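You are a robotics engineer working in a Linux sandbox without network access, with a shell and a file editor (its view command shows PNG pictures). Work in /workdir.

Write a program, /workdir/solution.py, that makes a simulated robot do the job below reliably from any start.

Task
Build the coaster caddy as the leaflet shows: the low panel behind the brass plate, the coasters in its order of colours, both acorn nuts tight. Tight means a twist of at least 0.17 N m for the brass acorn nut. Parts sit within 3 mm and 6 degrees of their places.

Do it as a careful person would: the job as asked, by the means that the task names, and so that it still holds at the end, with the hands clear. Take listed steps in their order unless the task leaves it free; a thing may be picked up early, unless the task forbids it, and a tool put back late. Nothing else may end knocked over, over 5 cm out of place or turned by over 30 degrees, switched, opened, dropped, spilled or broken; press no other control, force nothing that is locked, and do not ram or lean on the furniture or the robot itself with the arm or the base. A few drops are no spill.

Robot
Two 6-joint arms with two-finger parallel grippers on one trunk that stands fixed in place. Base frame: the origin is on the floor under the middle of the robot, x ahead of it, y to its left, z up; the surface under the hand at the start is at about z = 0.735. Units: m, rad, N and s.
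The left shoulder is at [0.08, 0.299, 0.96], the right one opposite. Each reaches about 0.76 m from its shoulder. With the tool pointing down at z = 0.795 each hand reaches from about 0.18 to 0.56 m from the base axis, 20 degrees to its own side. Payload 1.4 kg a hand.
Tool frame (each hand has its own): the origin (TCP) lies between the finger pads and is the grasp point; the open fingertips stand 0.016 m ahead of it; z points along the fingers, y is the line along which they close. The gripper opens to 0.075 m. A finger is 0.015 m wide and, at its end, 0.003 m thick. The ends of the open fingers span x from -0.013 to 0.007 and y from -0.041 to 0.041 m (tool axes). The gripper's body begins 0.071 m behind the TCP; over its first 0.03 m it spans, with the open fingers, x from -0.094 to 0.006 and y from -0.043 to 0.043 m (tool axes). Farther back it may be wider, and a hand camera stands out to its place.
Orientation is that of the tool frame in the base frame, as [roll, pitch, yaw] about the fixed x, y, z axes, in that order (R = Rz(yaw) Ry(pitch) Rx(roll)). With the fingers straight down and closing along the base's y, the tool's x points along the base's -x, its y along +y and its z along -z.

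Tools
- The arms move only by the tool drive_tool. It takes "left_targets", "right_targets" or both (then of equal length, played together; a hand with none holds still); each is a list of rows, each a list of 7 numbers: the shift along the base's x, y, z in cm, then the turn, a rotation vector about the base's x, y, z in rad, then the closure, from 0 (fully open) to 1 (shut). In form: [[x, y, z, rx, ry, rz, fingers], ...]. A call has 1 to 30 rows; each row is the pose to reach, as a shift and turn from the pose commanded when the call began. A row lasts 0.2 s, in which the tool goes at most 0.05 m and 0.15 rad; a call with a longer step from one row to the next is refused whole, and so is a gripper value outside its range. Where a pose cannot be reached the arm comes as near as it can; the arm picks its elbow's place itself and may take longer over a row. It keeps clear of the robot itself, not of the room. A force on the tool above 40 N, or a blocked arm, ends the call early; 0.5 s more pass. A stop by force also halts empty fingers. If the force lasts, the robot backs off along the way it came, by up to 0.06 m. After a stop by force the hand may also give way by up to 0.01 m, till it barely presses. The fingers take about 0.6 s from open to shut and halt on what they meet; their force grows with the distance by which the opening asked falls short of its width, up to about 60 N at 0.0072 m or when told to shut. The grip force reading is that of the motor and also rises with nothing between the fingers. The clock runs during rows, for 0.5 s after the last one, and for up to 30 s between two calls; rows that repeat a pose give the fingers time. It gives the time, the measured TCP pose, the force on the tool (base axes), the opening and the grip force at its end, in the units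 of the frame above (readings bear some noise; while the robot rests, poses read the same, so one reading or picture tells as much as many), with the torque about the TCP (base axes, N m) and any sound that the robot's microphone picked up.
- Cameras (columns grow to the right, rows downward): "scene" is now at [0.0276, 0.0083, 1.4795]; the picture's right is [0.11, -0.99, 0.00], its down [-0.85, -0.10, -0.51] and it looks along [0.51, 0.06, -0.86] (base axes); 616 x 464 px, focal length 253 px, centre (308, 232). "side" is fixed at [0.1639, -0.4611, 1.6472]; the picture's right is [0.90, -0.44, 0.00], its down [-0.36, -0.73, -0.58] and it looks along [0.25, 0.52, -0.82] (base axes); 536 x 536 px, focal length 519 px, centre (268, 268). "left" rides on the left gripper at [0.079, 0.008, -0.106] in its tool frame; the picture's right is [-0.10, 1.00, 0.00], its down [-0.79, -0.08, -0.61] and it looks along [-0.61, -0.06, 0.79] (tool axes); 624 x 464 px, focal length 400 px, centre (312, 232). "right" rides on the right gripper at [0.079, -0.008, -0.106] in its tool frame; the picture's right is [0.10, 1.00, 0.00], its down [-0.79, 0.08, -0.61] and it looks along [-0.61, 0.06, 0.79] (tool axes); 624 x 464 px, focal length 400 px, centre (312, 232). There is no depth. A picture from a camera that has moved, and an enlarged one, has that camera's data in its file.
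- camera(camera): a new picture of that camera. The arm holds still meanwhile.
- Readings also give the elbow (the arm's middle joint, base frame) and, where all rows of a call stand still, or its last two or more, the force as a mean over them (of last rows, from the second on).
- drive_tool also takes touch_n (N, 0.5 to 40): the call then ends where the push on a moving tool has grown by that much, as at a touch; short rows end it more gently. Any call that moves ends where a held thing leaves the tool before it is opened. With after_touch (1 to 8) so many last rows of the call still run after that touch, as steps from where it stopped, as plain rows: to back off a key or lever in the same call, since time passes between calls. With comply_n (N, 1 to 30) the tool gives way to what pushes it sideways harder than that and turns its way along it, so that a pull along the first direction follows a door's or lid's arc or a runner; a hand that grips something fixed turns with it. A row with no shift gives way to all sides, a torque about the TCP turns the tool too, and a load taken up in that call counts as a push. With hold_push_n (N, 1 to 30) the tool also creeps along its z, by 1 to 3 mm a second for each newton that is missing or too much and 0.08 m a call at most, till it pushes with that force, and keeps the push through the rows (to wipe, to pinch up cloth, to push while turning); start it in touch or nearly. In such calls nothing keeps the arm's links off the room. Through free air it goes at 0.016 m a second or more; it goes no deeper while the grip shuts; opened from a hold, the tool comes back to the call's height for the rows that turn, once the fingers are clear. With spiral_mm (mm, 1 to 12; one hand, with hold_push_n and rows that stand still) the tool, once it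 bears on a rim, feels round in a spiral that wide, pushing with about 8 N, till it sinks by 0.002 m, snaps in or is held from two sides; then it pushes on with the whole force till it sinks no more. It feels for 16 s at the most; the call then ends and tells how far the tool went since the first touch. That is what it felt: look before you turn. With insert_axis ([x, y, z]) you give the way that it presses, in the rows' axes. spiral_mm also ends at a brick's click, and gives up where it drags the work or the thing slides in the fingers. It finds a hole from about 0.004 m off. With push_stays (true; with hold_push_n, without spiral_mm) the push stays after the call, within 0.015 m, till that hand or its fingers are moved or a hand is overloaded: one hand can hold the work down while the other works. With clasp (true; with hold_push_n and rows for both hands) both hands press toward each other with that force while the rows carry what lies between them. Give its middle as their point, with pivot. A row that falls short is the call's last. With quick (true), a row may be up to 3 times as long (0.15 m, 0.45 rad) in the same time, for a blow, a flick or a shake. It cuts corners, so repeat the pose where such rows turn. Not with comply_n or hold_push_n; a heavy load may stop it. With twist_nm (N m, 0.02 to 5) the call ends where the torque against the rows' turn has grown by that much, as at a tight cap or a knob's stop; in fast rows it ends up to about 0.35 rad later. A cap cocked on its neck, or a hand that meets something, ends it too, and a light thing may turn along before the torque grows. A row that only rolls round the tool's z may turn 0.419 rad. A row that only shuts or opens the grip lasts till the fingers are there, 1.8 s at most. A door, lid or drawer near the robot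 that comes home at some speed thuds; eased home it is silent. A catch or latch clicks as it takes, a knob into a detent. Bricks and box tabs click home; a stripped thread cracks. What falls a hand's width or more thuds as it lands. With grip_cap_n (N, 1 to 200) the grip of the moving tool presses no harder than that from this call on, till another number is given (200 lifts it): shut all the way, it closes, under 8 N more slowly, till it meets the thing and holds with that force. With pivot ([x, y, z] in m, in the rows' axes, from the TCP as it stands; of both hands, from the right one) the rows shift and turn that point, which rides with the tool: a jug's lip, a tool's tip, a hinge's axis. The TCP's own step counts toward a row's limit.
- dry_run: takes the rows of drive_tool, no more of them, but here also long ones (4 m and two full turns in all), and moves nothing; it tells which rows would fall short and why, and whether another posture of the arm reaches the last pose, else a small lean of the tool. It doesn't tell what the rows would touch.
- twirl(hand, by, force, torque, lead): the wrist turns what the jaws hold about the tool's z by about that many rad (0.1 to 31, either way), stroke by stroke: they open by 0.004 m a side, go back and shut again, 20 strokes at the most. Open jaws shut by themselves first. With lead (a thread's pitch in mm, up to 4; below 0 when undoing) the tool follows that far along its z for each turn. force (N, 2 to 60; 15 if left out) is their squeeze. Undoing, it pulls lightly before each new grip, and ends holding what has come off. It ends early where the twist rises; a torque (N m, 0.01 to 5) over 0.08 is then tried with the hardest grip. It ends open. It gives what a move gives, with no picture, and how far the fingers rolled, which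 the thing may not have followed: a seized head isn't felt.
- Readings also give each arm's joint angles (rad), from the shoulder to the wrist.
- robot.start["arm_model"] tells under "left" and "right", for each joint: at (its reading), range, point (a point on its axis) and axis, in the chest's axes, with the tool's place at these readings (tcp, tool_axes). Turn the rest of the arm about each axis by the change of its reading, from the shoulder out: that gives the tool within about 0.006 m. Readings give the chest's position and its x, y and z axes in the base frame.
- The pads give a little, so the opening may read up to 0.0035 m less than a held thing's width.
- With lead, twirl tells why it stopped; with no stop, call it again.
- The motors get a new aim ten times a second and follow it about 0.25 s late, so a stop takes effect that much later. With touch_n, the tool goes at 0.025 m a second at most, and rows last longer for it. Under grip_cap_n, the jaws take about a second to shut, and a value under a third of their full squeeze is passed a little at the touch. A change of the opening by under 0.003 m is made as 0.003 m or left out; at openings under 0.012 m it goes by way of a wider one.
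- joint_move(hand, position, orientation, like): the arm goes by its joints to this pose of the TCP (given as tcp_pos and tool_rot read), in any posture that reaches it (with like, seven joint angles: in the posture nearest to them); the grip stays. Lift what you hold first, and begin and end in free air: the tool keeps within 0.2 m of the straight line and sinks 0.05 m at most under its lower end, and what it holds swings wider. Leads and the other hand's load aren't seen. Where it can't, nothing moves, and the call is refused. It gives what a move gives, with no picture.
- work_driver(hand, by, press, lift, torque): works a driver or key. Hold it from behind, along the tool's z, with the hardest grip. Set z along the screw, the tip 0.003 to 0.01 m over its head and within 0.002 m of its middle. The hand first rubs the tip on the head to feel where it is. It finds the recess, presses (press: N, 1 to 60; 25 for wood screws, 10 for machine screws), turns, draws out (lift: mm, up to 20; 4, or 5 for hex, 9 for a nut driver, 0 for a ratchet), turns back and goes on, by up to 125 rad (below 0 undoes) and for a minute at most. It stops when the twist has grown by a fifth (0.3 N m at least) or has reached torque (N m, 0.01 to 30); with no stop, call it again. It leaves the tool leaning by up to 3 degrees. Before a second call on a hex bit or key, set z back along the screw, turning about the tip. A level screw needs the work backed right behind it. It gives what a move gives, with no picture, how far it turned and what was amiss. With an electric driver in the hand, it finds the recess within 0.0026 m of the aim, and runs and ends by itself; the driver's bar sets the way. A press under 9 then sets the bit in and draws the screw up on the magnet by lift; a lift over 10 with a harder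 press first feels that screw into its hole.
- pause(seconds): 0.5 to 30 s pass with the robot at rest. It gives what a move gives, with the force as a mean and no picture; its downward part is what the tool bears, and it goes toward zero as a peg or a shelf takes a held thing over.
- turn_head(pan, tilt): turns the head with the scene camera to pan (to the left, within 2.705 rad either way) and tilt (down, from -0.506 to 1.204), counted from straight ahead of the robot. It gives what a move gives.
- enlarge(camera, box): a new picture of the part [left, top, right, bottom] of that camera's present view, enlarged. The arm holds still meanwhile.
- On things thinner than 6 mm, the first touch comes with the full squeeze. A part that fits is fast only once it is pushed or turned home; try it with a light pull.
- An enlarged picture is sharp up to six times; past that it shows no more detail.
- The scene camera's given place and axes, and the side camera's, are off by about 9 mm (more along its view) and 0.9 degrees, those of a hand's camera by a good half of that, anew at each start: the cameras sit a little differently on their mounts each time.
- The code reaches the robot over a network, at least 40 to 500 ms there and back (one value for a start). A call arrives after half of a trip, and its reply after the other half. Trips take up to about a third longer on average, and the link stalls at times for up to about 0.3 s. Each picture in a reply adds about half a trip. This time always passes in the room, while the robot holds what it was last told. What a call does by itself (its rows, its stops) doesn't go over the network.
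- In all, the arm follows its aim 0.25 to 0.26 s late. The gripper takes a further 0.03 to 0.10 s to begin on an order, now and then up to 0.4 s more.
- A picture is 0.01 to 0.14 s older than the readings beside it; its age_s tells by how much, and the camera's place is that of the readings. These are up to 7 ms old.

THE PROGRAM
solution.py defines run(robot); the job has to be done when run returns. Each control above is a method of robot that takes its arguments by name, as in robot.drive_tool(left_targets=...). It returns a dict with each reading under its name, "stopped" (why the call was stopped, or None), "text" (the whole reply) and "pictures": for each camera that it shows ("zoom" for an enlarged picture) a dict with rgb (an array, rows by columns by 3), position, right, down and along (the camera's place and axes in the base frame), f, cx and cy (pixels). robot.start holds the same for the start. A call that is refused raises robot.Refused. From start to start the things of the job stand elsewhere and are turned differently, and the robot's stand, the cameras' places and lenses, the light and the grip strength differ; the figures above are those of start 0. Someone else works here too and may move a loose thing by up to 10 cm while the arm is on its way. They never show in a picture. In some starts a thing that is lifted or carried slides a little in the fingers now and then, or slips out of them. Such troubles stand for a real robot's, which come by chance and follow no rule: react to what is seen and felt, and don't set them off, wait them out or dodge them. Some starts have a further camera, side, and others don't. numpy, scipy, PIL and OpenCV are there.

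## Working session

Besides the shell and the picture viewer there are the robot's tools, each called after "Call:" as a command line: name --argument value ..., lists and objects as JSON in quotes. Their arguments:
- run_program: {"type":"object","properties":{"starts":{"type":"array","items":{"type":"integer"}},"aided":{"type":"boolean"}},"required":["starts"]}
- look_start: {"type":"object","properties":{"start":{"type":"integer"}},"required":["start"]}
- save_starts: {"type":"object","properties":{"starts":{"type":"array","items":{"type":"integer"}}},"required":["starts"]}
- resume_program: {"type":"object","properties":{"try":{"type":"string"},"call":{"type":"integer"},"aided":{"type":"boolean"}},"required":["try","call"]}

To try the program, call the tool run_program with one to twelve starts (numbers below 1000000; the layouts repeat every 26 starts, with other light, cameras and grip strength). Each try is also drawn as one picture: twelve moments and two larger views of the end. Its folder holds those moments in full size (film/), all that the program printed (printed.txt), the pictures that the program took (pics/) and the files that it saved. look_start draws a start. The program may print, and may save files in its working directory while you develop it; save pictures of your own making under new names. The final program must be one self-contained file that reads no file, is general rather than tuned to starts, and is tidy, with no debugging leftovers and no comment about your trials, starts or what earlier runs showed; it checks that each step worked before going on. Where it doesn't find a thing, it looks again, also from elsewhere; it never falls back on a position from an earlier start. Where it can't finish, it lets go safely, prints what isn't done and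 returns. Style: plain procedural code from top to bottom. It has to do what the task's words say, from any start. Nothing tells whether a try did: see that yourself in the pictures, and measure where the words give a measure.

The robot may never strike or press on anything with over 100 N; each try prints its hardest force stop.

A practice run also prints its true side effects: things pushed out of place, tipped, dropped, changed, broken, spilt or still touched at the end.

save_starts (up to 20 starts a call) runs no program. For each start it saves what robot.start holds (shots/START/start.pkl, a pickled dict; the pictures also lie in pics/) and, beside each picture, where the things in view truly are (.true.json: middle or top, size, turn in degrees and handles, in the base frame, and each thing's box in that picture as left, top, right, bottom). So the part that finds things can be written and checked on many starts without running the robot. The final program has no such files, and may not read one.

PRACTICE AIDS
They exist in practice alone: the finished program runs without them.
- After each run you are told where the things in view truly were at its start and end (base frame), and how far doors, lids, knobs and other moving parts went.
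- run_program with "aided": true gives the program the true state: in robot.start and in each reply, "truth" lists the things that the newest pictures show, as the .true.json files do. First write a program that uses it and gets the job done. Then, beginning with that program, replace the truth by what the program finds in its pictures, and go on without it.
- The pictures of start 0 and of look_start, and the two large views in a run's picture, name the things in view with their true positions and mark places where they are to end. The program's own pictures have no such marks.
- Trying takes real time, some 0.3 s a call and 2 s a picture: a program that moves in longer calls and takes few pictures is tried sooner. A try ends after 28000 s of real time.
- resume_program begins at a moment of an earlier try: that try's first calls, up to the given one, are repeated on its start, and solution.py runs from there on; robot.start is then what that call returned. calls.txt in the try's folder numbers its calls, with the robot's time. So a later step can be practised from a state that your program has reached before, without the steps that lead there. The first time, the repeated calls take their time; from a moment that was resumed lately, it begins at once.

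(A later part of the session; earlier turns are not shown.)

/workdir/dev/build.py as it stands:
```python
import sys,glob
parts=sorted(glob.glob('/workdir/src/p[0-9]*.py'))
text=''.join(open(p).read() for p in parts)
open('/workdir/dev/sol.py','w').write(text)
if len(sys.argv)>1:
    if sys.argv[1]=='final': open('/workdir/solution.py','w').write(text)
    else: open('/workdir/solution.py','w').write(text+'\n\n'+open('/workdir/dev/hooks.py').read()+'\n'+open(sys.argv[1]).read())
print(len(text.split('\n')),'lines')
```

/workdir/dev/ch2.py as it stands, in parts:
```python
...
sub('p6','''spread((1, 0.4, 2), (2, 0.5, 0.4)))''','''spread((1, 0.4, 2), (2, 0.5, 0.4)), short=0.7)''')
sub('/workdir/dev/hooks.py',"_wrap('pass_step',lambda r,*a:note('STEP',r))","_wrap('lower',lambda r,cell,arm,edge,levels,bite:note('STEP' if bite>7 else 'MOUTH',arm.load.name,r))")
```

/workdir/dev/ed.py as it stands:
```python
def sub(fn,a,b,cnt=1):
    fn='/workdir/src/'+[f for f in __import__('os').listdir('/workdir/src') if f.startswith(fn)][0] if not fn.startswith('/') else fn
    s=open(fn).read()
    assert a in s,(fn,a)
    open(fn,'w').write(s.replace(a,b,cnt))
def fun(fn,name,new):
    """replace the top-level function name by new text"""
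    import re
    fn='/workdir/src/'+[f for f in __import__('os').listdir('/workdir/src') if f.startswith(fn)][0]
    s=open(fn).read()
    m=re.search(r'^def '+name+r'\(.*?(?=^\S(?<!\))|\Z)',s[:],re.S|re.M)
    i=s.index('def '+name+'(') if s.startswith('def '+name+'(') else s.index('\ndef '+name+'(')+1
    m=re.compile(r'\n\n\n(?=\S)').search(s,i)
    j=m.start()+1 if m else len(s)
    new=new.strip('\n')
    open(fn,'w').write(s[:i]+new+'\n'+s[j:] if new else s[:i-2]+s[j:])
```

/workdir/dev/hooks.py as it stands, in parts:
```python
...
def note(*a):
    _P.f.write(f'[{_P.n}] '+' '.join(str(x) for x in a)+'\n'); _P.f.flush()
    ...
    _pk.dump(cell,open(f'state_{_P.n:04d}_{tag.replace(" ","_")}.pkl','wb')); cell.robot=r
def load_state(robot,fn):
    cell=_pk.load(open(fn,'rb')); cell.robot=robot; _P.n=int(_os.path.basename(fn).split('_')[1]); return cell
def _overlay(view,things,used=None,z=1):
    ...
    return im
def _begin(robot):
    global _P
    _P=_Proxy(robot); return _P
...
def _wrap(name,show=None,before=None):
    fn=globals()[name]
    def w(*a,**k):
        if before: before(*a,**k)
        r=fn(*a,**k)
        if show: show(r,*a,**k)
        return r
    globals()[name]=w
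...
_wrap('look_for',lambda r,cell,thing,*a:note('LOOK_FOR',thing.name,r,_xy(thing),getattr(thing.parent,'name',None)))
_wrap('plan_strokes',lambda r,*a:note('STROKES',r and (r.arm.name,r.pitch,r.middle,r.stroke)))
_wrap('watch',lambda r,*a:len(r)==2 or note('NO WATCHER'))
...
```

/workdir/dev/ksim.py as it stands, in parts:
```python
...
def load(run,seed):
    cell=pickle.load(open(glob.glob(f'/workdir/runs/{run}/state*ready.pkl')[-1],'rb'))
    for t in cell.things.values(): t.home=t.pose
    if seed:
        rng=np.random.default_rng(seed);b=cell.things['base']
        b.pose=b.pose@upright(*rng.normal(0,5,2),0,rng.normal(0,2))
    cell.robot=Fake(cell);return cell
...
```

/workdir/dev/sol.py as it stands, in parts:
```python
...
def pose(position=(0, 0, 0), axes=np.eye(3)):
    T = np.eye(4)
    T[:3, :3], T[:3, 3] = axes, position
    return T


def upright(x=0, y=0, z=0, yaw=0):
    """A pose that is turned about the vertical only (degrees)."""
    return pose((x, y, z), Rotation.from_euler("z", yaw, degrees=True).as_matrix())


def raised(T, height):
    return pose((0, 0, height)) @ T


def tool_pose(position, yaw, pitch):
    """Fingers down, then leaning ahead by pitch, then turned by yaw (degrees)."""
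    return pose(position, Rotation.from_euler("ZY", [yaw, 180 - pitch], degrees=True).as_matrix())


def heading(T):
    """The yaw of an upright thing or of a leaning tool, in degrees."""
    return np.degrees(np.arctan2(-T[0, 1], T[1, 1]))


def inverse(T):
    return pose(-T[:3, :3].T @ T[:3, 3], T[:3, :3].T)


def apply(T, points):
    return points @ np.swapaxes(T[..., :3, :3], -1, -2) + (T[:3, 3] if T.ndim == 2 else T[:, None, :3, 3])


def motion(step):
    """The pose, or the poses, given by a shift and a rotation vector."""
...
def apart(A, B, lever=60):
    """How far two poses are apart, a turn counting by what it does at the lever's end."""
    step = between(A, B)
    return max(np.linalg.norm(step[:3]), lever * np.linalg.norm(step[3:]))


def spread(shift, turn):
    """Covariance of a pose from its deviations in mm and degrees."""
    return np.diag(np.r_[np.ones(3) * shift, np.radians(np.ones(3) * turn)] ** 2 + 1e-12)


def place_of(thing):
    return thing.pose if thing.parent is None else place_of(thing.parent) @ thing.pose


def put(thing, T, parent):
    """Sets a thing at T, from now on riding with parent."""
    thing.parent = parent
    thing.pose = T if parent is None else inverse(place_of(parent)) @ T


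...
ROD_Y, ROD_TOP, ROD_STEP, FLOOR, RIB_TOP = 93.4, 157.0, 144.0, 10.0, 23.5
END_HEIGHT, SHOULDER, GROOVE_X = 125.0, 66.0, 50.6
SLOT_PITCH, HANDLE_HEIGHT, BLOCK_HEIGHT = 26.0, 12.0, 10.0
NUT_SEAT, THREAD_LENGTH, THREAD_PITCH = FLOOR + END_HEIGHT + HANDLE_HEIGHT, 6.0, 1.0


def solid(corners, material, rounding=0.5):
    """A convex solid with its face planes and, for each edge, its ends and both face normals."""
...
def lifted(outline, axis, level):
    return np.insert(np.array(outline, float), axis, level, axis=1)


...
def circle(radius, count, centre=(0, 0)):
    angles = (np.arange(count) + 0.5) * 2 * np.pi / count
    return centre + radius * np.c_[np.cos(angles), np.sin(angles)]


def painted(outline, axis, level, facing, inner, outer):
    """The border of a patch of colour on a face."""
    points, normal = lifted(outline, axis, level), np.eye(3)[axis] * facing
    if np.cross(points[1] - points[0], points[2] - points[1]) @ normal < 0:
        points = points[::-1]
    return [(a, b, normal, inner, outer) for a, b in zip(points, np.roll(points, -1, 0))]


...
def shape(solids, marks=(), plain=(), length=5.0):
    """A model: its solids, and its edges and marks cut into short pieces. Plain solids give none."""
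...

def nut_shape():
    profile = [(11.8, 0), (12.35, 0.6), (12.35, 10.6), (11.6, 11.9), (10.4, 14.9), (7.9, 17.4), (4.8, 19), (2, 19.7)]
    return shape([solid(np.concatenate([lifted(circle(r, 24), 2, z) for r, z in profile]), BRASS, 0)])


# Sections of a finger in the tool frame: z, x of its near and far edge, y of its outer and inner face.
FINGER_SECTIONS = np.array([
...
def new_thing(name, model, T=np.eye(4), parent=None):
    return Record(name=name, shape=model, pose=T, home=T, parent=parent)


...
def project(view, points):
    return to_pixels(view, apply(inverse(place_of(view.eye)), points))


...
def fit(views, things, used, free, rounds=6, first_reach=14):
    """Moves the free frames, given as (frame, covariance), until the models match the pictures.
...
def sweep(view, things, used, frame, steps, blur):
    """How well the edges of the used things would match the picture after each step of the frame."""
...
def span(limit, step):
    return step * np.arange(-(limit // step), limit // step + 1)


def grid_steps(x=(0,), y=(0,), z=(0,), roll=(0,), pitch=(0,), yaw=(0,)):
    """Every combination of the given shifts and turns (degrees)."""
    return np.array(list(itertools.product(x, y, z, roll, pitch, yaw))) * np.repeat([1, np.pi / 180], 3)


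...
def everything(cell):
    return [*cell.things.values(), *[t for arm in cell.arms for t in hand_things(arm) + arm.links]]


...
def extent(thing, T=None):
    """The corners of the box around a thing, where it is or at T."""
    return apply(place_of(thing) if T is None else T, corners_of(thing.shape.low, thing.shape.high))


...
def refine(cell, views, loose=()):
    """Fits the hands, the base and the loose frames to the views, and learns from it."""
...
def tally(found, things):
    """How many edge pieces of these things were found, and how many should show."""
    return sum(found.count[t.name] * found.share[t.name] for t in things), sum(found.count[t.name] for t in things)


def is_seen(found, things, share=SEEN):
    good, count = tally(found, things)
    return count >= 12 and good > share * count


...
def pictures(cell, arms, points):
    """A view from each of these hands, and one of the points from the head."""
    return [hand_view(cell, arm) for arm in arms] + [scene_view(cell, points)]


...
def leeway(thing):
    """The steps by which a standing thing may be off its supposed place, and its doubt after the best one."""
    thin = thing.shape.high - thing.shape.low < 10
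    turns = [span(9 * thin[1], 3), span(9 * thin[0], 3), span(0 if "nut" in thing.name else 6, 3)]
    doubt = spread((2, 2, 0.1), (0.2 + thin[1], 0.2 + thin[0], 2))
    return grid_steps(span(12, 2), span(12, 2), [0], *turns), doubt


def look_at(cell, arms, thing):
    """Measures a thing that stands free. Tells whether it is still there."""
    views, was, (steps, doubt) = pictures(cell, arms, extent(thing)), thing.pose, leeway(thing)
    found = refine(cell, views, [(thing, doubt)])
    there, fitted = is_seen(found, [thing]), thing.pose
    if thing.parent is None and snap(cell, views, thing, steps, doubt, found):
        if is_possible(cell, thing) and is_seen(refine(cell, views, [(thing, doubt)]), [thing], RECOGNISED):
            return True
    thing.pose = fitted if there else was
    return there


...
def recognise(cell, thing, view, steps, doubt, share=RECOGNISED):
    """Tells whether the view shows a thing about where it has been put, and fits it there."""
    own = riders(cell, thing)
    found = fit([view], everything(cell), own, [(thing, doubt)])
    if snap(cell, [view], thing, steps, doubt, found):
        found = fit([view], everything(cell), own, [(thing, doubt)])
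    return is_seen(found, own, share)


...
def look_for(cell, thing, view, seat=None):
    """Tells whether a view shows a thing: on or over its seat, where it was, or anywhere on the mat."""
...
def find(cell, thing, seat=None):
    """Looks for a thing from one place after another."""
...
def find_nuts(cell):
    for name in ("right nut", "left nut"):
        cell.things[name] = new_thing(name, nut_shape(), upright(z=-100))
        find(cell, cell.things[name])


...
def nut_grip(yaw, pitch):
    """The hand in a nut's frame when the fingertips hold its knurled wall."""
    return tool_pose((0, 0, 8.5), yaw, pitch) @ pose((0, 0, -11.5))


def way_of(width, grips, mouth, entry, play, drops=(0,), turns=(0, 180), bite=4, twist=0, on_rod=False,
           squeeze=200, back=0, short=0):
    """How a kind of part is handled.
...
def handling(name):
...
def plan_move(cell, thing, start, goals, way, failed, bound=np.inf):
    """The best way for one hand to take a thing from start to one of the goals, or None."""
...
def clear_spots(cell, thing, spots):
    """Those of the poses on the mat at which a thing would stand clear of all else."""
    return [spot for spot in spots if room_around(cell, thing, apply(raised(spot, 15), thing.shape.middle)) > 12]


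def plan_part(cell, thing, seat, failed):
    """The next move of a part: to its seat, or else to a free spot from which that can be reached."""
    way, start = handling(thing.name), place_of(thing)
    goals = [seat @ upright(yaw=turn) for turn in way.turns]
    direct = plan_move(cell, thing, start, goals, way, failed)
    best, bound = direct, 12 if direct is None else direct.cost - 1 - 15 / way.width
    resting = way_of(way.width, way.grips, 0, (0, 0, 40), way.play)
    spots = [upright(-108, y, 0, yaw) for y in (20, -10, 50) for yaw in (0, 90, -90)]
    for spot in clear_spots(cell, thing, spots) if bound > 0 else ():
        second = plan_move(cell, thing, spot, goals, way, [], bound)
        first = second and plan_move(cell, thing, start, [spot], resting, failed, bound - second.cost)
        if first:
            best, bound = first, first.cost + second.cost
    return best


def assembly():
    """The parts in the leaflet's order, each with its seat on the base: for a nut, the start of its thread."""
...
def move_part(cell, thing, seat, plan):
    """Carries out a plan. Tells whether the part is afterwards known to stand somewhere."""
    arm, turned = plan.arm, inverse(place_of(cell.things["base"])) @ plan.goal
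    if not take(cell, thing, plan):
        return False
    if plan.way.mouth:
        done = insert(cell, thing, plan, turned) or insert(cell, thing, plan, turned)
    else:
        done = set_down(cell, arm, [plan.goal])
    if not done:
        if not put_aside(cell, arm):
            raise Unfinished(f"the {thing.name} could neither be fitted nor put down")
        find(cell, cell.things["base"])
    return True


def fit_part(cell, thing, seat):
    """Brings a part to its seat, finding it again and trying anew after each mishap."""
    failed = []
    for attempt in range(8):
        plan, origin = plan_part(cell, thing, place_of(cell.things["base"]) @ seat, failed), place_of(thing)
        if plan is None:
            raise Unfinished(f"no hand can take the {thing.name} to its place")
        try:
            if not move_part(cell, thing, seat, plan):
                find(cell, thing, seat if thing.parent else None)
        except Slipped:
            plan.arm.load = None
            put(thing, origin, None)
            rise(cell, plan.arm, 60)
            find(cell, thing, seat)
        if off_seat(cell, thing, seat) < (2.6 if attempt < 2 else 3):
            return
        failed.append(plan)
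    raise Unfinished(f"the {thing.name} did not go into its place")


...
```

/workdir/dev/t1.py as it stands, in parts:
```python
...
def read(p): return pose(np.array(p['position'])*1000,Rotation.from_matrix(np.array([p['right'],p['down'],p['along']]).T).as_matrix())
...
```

View /tmp/a.png

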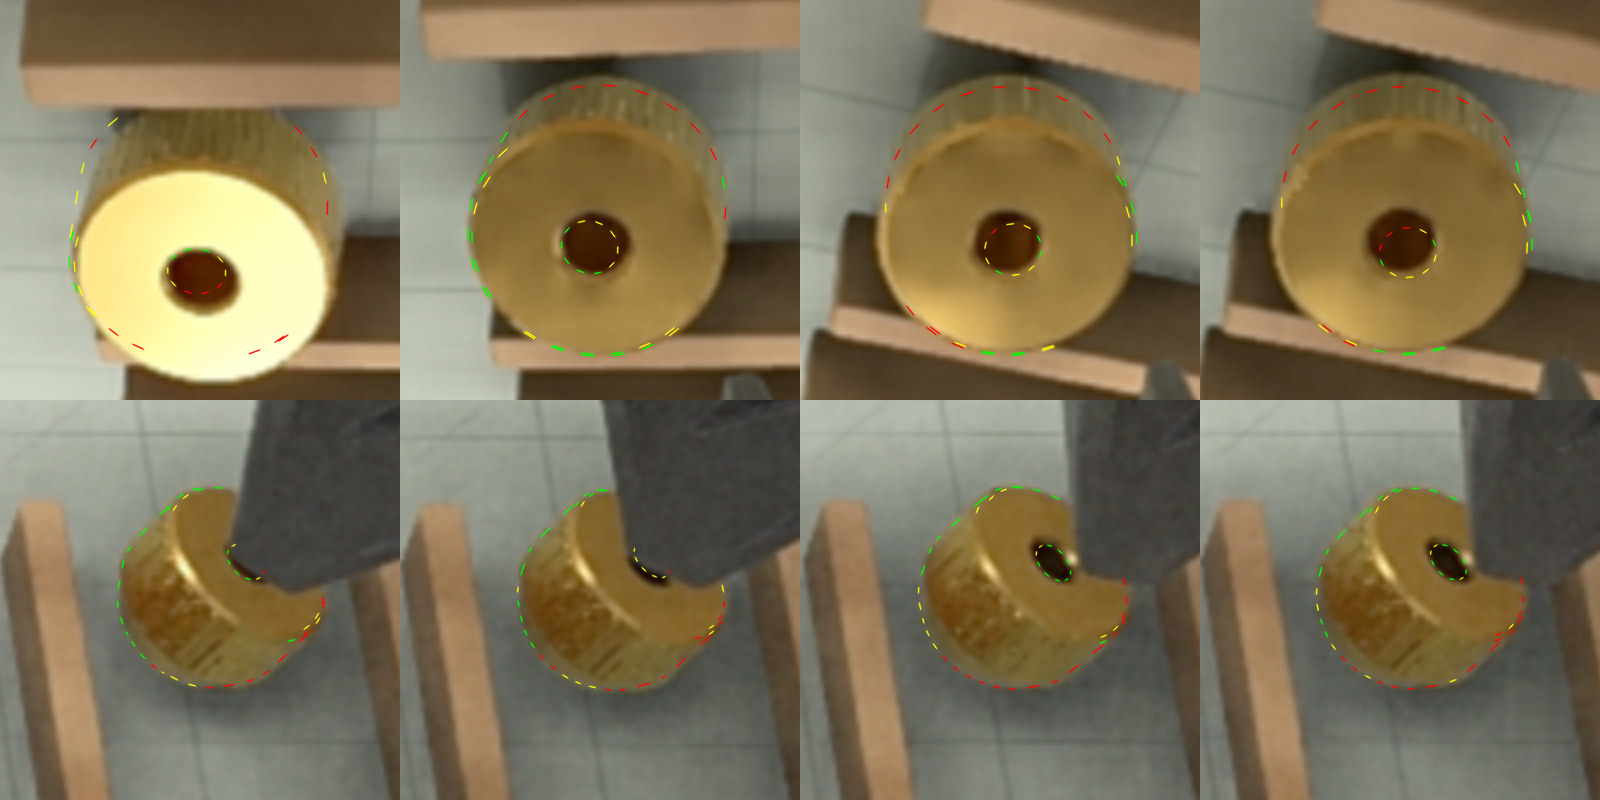

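```bash
cd /workdir/dev; export OMP_NUM_THREADS=1; cat > t13.py <<'EOF'
from sol import *
import pickle,glob,sys,time
np.set_printoptions(precision=1,suppress=True,linewidth=200)
exec(open('hooks.py').read().split('def _begin')[0].split("def load_state")[1].split('\n',2)[2])
NUT_MIDDLE=np.array([0,0,8.5])
def lying(nut,x,y,yaw,tilt):
    T=upright(x,y,0,yaw)@motion(np.radians([0,0,0,0,-tilt,0]))@pose(-NUT_MIDDLE)
    return raised(T,-apply(T,nut.shape.solids[0].corners)[:,2].min())
LIES=[(0,0),(0,180)]+list(itertools.product(range(0,360,24),(90,120,150)))
def find_lie(cell,views,nut):
    things,(x,y,_)=everything(cell),apply(nut.pose,NUT_MIDDLE)
    steps,guesses,trials=grid_steps(span(10,1),span(10,1)),[],[]
    for lie in LIES:
        nut.pose=lying(nut,x,y,*lie)
        own=np.c_[steps[:,:3]@nut.pose[:3,:3],steps[:,3:]]
        scores=sum(sweep(view,things,[nut],nut,own,1.5) for view in views)
        guesses.append((scores.max(),motion(steps[scores.argmax()])@nut.pose,lie))
    for s,nut.pose,lie in sorted(guesses,key=lambda g:-g[0])[:6]:
        good,count=tally(fit(views,things,[nut],[(nut,spread(1.5,8))],first_reach=8),[nut])
        trials.append((good/(count+10),nut.pose,lie,s,count))
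    nut.pose=max(trials,key=lambda t:t[0])[1]
    return trials
ims=[]
for n in (445,442,455,458,464,469,487,466):
    cell,views,loose,_,_=pickle.load(open(f'/tmp/looks/019_start89/l0{n}.pkl','rb'))
    nut=cell.things['right nut']
    if n==455: nut.pose=upright(55,-205)
    if n==442: nut.pose=upright(58,-325)
    refine(cell,views)
    nut.shape=shape(nut.shape.solids,painted(circle(3.3,10),2,0,-1,HOLE,BRASS))
    t=time.time();tr=find_lie(cell,views,nut)
    print(n,round(time.time()-t,1),apply(nut.pose,NUT_MIDDLE),'tilt %.0f'%np.degrees(np.arccos(nut.pose[2,2])),'dir %.0f'%np.degrees(np.arctan2(-nut.pose[1,2],-nut.pose[0,2])),' '.join(f'{t[2]}{t[3]:.2f}/{t[0]:.2f}/{t[4]}' for t in tr))
    for v in views:
        c=project(v,apply(nut.pose,np.array([0,0,10.]))).astype(int);z=3
        im=_overlay(v,everything(cell),[nut],z);ims.append(np.pad(im,((150,150),(150,150),(0,0)))[c[1]*z:c[1]*z+300,c[0]*z:c[0]*z+300])
ims+=[ims[0]*0]*(15-len(ims))
cv2.imwrite('/tmp/a.png',np.vstack([np.hstack(ims[k:k+5]) for k in (0,5,10)])[...,::-1])
EOF
python3 t13.py
```

```text
445 4.4 [  58.2 -325.4    8.6] tilt 1 dir 1 (0, 0)1.15/0.70/59 (216, 120)0.90/0.34/106 (48, 120)0.83/0.29/83 (120, 90)0.83/0.41/103 (312, 90)0.82/0.37/72 (192, 120)0.81/0.30/121
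442 1.8 [  53.  -320.9   12.7] tilt 84 dir -67 (24, 90)0.66/0.52/34 (264, 90)0.64/0.62/35 (288, 90)0.63/0.67/32 (0, 90)0.63/0.55/30 (144, 120)0.62/0.59/56 (144, 150)0.61/0.59/58
455 1.5 [  50.7 -202.8   11.5] tilt 157 dir -86 (288, 90)0.62/0.52/36 (24, 90)0.62/0.45/37 (0, 180)0.62/0.51/53 (144, 150)0.62/0.51/63 (216, 150)0.61/0.62/53 (264, 150)0.61/0.63/52
458 3.3 [  51.9 -202.9   13.1] tilt 143 dir -101 (288, 150)0.86/0.37/72 (264, 150)0.84/0.36/75 (312, 150)0.81/0.39/70 (240, 150)0.79/0.41/71 (168, 120)0.79/0.25/66 (24, 90)0.77/0.28/57
464 3.0 [  51.4 -202.9   11.6] tilt 151 dir -93 (264, 150)1.06/0.49/88 (288, 150)1.04/0.45/84 (240, 150)0.97/0.48/88 (312, 150)0.96/0.45/82 (0, 180)0.94/0.39/86 (216, 150)0.93/0.43/85
469 2.9 [  51.  -202.1   11.2] tilt 151 dir -88 (288, 150)0.99/0.38/87 (264, 150)0.97/0.39/88 (240, 150)0.94/0.36/86 (0, 180)0.87/0.37/84 (312, 150)0.87/0.37/89 (216, 150)0.86/0.38/88
487 2.9 [  50.7 -202.4   11.4] tilt 152 dir -86 (288, 150)1.00/0.39/86 (264, 150)0.99/0.41/88 (240, 150)0.97/0.37/85 (312, 150)0.90/0.39/88 (216, 150)0.89/0.38/87 (0, 180)0.88/0.39/83
466 1.5 [  50.8 -202.8   11.4] tilt 157 dir -87 (288, 90)0.64/0.51/35 (24, 90)0.62/0.43/36 (0, 180)0.62/0.46/53 (264, 150)0.61/0.61/52 (240, 150)0.60/0.61/52 (0, 90)0.59/0.26/32
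```

View /tmp/a.png

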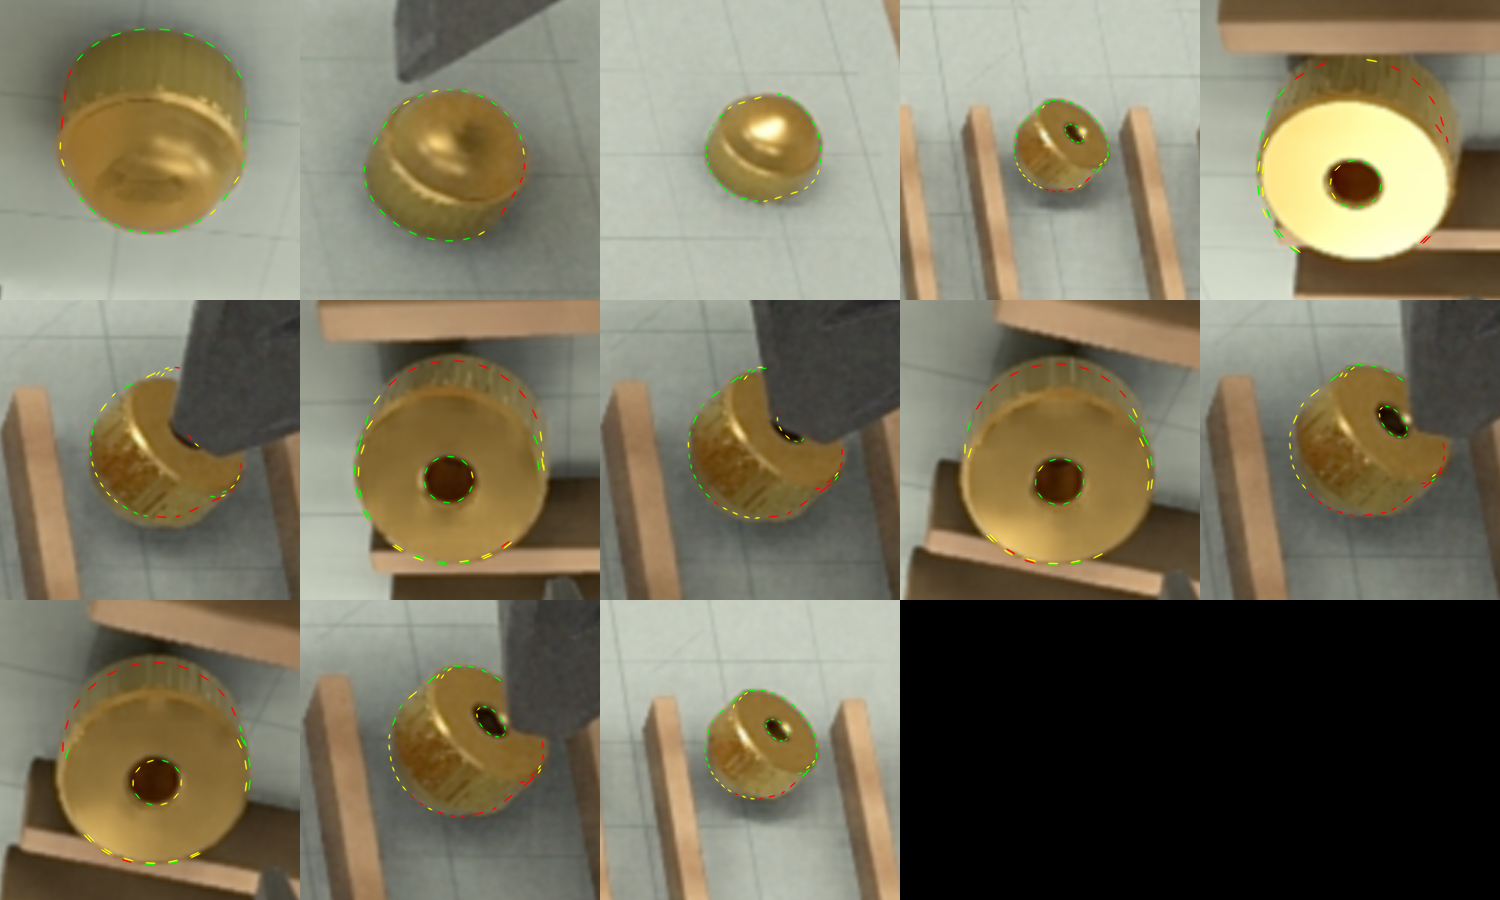

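```bash
cd /workdir/dev; export OMP_NUM_THREADS=1; ls /tmp/looks/; cat > t14.py <<'EOF'
from sol import *
import pickle,glob,sys,time
np.set_printoptions(precision=1,suppress=True,linewidth=200)
NUT_MIDDLE=np.array([0,0,8.5])
def mk(profile,hole=3.3): return shape([solid(np.concatenate([lifted(circle(r, 24), 2, z) for r, z in profile]), BRASS, 0)],painted(circle(hole,10),2,0,-1,HOLE,BRASS))
P={'now':[(11.8, 0), (12.35, 0.6), (12.35, 10.6), (11.6, 11.9), (10.4, 14.9), (7.9, 17.4), (4.8, 19), (2, 19.7)]}
for h in (11.4,12,12.6):
    P[h]=[(11.8, 0), (12.35, 0.6), (12.35, h), (10.4, 14.9), (7.9, 17.4), (4.8, 19), (2, 19.7)]
    P[str(h)+'b']=[(11.8, 0), (12.5, 0.6), (12.5, h), (10.6, 15.3), (8.1, 17.7), (4.8, 19.3), (2, 19.9)]
S={k:mk(p) for k,p in P.items()}
res={k:[] for k in P}
for n in (434,445,455,458,464,469,487):
    cell,views,loose,_,_=pickle.load(open(f'/tmp/looks/019_start89/l0{n}.pkl','rb'))
    nut=cell.things['right nut'];refine(cell,views,loose if n<450 else [])
    T=nut.pose if n<450 else upright(51,-202.4,11.4,-88)@motion(np.radians([0,0,0,0,-151,0]))@pose(-NUT_MIDDLE)
    for k in P:
        nut.shape=S[k];nut.pose=T
        for _ in range(2): f=fit(views,everything(cell),[nut],[(nut,spread(1.5,8 if n>450 else .1))],first_reach=8)
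        res[k].append(f'{f.share[nut.name]:.2f}/z{apply(nut.pose,NUT_MIDDLE)[2]:.1f}/{np.degrees(np.arccos(nut.pose[2,2])):.0f}')
for k in P: print(str(k).ljust(6),*res[k])
EOF
python3 t14.py
```

```text
015_start0
015_start17
015_start2
015_start24
015_start4
015_start5
016_start62
019_start89
now    0.84/z8.6/0 0.80/z8.7/0 0.74/z11.0/158 0.44/z10.3/160 0.49/z11.7/151 0.41/z11.1/152 0.46/z11.4/150
11.4   0.85/z8.6/0 0.86/z8.6/0 0.75/z11.0/158 0.47/z10.4/159 0.50/z11.7/151 0.42/z11.3/151 0.46/z11.5/150
11.4b  0.78/z7.5/0 0.83/z8.1/0 0.70/z11.0/158 0.46/z10.3/161 0.54/z11.8/152 0.41/z11.2/151 0.44/z11.2/151
12     0.85/z8.6/0 0.86/z8.6/0 0.69/z11.0/158 0.46/z10.2/161 0.52/z11.7/152 0.43/z11.3/150 0.47/z11.5/151
12b    0.78/z7.5/0 0.80/z8.1/0 0.70/z11.0/158 0.47/z10.5/160 0.52/z11.9/152 0.43/z11.2/150 0.42/z11.2/151
12.6   0.81/z8.6/0 0.79/z8.6/0 0.65/z11.0/157 0.41/z10.2/162 0.55/z11.9/150 0.43/z11.4/148 0.48/z11.8/149
12.6b  0.75/z7.4/0 0.78/z8.1/0 0.69/z11.0/158 0.46/z10.2/162 0.54/z11.9/152 0.44/z11.2/150 0.42/z11.2/151
```

```bash
cd /workdir/dev; export OMP_NUM_THREADS=1; cat > ch5.py <<'EOF'
from ed import *
fun('p1','nut_shape','''
def nut_shape():
    profile = [(11.8, 0), (12.35, 0.6), (12.35, 11.7), (10.4, 14.9), (7.9, 17.4), (4.8, 19), (2, 19.7)]
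    return shape([solid(np.concatenate([lifted(circle(r, 24), 2, z) for r, z in profile]), BRASS, 0)],
                 painted(circle(3.3, 10), 2, 0, -1, HOLE, BRASS))
''')
sub('p1','''THREAD_LENGTH, THREAD_PITCH = FLOOR + END_HEIGHT + HANDLE_HEIGHT, 6.0, 1.0
''','''THREAD_LENGTH, THREAD_PITCH = FLOOR + END_HEIGHT + HANDLE_HEIGHT, 6.0, 1.0
NUT_MIDDLE = np.array([0, 0, 8.5])
''')
sub('p1','''def inverse(T):''','''def tilt_of(T):
    return np.degrees(np.arccos(np.clip(T[2, 2], -1, 1)))


def inverse(T):''')
sub('p1','pose=T, home=T, parent=parent)','pose=T, home=T, parent=parent, dropped=False)')
sub('p5','''def look_at(cell, arms, thing):
    """Measures a thing that stands free. Tells whether it is still there."""
    views, was, (steps, doubt) = pictures(cell, arms, extent(thing)), thing.pose, leeway(thing)
    found = refine(cell, views, [(thing, doubt)])
''','''def may_lie(thing):
    """Tells whether a thing is a dropped nut, which may have rolled onto its side or its dome."""
    return thing.dropped and thing.parent is None and thing.name.endswith("nut")


def lying(nut, x, y, yaw, tilt):
    """The pose of a nut that rests on the mat at x, y, tipped backward by tilt and then turned by yaw."""
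    T = upright(x, y, 0, yaw) @ motion(np.radians([0, 0, 0, 0, -tilt, 0])) @ pose(-NUT_MIDDLE)
    return raised(T, -apply(T, nut.shape.solids[0].corners)[:, 2].min())


def fit_lie(cell, views, nut):
    """Fits a nut to the views in the lie that matches best, favouring the supposed one and the upright one."""
    things, supposed, (x, y, _) = everything(cell), nut.pose, apply(nut.pose, NUT_MIDDLE)
    shifts, guesses, trials = grid_steps(span(10, 1), span(10, 1)), [], []
    for yaw, tilt in [(heading(supposed), 0), (0, 180), *itertools.product(range(0, 360, 24), (90, 120, 150))]:
        nut.pose = lying(nut, x, y, yaw, tilt)
        steps = shifts @ block_diag(nut.pose[:3, :3], np.eye(3))
        scores = sum(sweep(view, things, [nut], nut, steps, 1.5) for view in views)
        guesses.append((scores.max(), nut.pose @ motion(steps[scores.argmax()])))
    for T in [supposed, guesses[0][1], *[T for _, T in sorted(guesses, key=lambda guess: -guess[0])[:5]]]:
        nut.pose, stands = T, tilt_of(T) < 10
        found = fit(views, things, [nut], [(nut, leeway(nut)[1] if stands else spread(1.5, 8))], first_reach=8)
        good, count = tally(found, [nut])
        trials.append((good / (count + 10) + 0.08 * stands + 0.04 * (T is supposed), nut.pose, found))
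    _, nut.pose, found = max(trials, key=lambda trial: trial[0])
    return found


def look_at(cell, arms, thing):
    """Measures a thing that stands free. Tells whether it is still there."""
    views, was, (steps, doubt) = pictures(cell, arms, extent(thing)), thing.pose, leeway(thing)
    found = refine(cell, views, [(thing, doubt)])
    if may_lie(thing):
        return is_seen(fit_lie(cell, views, thing), [thing]) and apart(was, thing.pose, 40) < 12
''')
sub('p5','''        found = fit([view], everything(cell), own, [(thing, doubt)])
    return is_seen(found, own, share)
''','''        found = fit([view], everything(cell), own, [(thing, doubt)])
    if may_lie(thing) and is_seen(found, own):
        found = fit_lie(cell, [view], thing)
    return is_seen(found, own, share)
''')
sub('p6','tool_pose((0, 0, 8.5), yaw, pitch)','tool_pose(NUT_MIDDLE, yaw, pitch)')
sub('p6','''def plan_part(cell, thing, seat, failed):
    """The next move of a part: to its seat, or else to a free spot from which that can be reached."""
    way, start = handling(thing.name), place_of(thing)
''','''def plan_righting(cell, nut, failed):
    """The move that turns a fallen nut farthest towards upright, or that at least takes it to an open spot."""
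    way, tilt, up = handling(nut.name), tilt_of(nut.pose), nut.pose[:3, 2]
    nut.pose = lying(nut, *apply(nut.pose, NUT_MIDDLE)[:2], np.degrees(np.arctan2(-up[1], -up[0])), tilt)
    grips = [(nut_grip(yaw, pitch + sign * tilt), 0)
             for yaw, sign in ((0, -1), (180, 1)) for pitch in range(-40, 51, 10)]
    turning = way_of(way.width, grips, 0, (0, 0, 50), way.play)
    for turn in (90, 70, 50, 0):
        spots = [lying(nut, x, y, yaw, max(tilt - turn, 0))
                 for x, y in ((-115, -40), (-115, 60), (-30, -305), (115, -200)) for yaw in range(0, 360, 45)]
        plan = plan_move(cell, nut, nut.pose, clear_spots(cell, nut, spots), turning, failed)
        if plan:
            return plan
    return None


def plan_part(cell, thing, seat, failed):
    """The next move of a part: to its seat, or else to a free spot from which that can be reached."""
    way, start = handling(thing.name), place_of(thing)
    if may_lie(thing) and tilt_of(start) > 30:
        return plan_righting(cell, thing, failed)
''')
sub('p7','''        find(cell, cell.things["base"])
    return True
''','''        find(cell, cell.things["base"])
    return not may_lie(thing)
''')
sub('p7','for attempt in range(8):','for attempt in range(12):')
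sub('p7','''            plan.arm.load = None
            put(thing, origin, None)
''','''            plan.arm.load, thing.dropped = None, True
            put(thing, origin, None)
''')
sub('/workdir/dev/ksim.py','for t in cell.things.values(): t.home=t.pose','for t in cell.things.values(): t.home=t.pose;t.dropped=False')
sub('/workdir/dev/hooks.py',"_wrap('plan_strokes'","_wrap('fit_lie',lambda r,cell,views,nut:note('LIE',apply(nut.pose,NUT_MIDDLE),'tilt %.0f dir %.0f'%(tilt_of(nut.pose),np.degrees(np.arctan2(-nut.pose[1,2],-nut.pose[0,2]))),r.count[nut.name],round(r.share[nut.name],2)))\n_wrap('plan_strokes'")
EOF
python3 ch5.py; python3 build.py; cat > t15.py <<'EOF'
import sol as S
from sol import *
import pickle,glob,sys,time
np.set_printoptions(precision=1,suppress=True,linewidth=200)
def d(nut): return f'{apply(nut.pose,NUT_MIDDLE)} tilt {tilt_of(nut.pose):.0f} dir {np.degrees(np.arctan2(-nut.pose[1,2],-nut.pose[0,2])):.0f}'
def load(n):
    cell,views,loose,_,_=pickle.load(open(f'/tmp/looks/019_start89/l0{n}.pkl','rb'))
    for t in cell.things.values(): t.dropped=False
    nut=cell.things['right nut'];nut.dropped=True;nut.shape=nut_shape();return cell,views,nut
for n in (442,454,455,460,461,466,471,472):
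    cell,views,nut=load(n);refine(cell,views);t=time.time()
    r=look_for(cell,nut,views[0],assembly()[nut.name]);print(n,r,d(nut),round(time.time()-t))
    if n==455: keep=nut.pose
    if n in (455,461):
        put(nut,upright(z=-100),None);cell.things['right nut']=nut
for n in (434,445,458,464,469,475,481,487):
  for st in (0,1)[:1+(n>450)]:
    cell,views,nut=load(n);S.pictures=lambda *a:views
    if st: nut.pose=keep
    r=look_at(cell,[cell.arms[1]],nut);print('look_at',n,st,r,d(nut))
t=time.time();cell,views,nut=load(455);nut.pose=keep
p=plan_part(cell,nut,place_of(cell.things['base'])@assembly()[nut.name],[])
def hp(T): return f'yaw {heading(T):.0f} pitch {np.degrees(np.arctan2(T[:3,2]@[np.cos(np.radians(heading(T))),np.sin(np.radians(heading(T))),0],-T[2,2])):.0f}'
print(p.arm.name,hp(nut.pose@p.grip),'->',hp(p.goal@p.grip),p.goal[:3,3],tilt_of(p.goal),p.cost,p.room,time.time()-t)
EOF
python3 t15.py
```

```text
1879 lines
442 True [  58.2 -325.5    8.5] tilt 0 dir 42 3
454 True [  50.4 -202.6   11.9] tilt 158 dir -89 6
455 True [  50.6 -203.1   11.1] tilt 169 dir -89 4
460 True [  50.4 -202.6   11.8] tilt 157 dir -89 2
461 True [  50.6 -202.8   11.4] tilt 157 dir -86 2
466 True [  51. -203.   11.] tilt 157 dir -87 2
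471 True [  50.3 -202.6   11.9] tilt 157 dir -89 2
472 True [  51. -203.   11.] tilt 157 dir -86 2
look_at 434 0 True [  60.  -325.9    8.5] tilt 0 dir -159
look_at 445 0 True [  58.3 -325.4    8.5] tilt 0 dir -11
look_at 458 0 False [  51.8 -202.9   13. ] tilt 143 dir -95
look_at 458 1 True [  51.5 -203.4   10.3] tilt 161 dir -84
look_at 464 0 False [  51.2 -202.9   11.6] tilt 152 dir -90
look_at 464 1 False [  51.3 -203.    11.5] tilt 153 dir -90
look_at 469 0 False [  50.7 -202.6   11.6] tilt 150 dir -81
look_at 469 1 True [  51.1 -203.1   10.8] tilt 159 dir -88
look_at 475 0 False [  51.3 -203.2   10.6] tilt 158 dir -79
look_at 475 1 True [  51.5 -203.3   10.5] tilt 160 dir -83
look_at 481 0 False [  50.9 -202.8   11.9] tilt 149 dir -85
look_at 481 1 False [  50.9 -202.8   12.1] tilt 148 dir -85
look_at 487 0 False [  50.4 -202.4   11.6] tilt 149 dir -77
look_at 487 1 True [  50.5 -202.8   11.7] tilt 159 dir -86
right yaw -89 pitch 10 -> yaw 135 pitch -40 [-120.3   65.3   16.4] 118.83203344861735 2.304715087800972 3.417015736380847 2.013700246810913
```

```bash
cd /workdir; ls; wc -l src/*; ls runs | tail -20
```

```text
dev
old
pics
runs
shots
solution.py
src
start0
summ.py
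summ2.py
  284 src/p1_shapes.py
  255 src/p2_vision.py
  215 src/p3_arms.py
  280 src/p4_moves.py
  278 src/p5_looking.py
  154 src/p6_planning.py
  276 src/p7_handling.py
  136 src/p8_job.py
 1878 total
017_start82
017_start83
017_start84
017_start85
017_start86
017_start87
017_start88
018_start86
019_start86
019_start89
019_start90
019_start91
019_start92
019_start93
019_start94
019_start95
019_start96
019_start97
019_start98
019_start99
```

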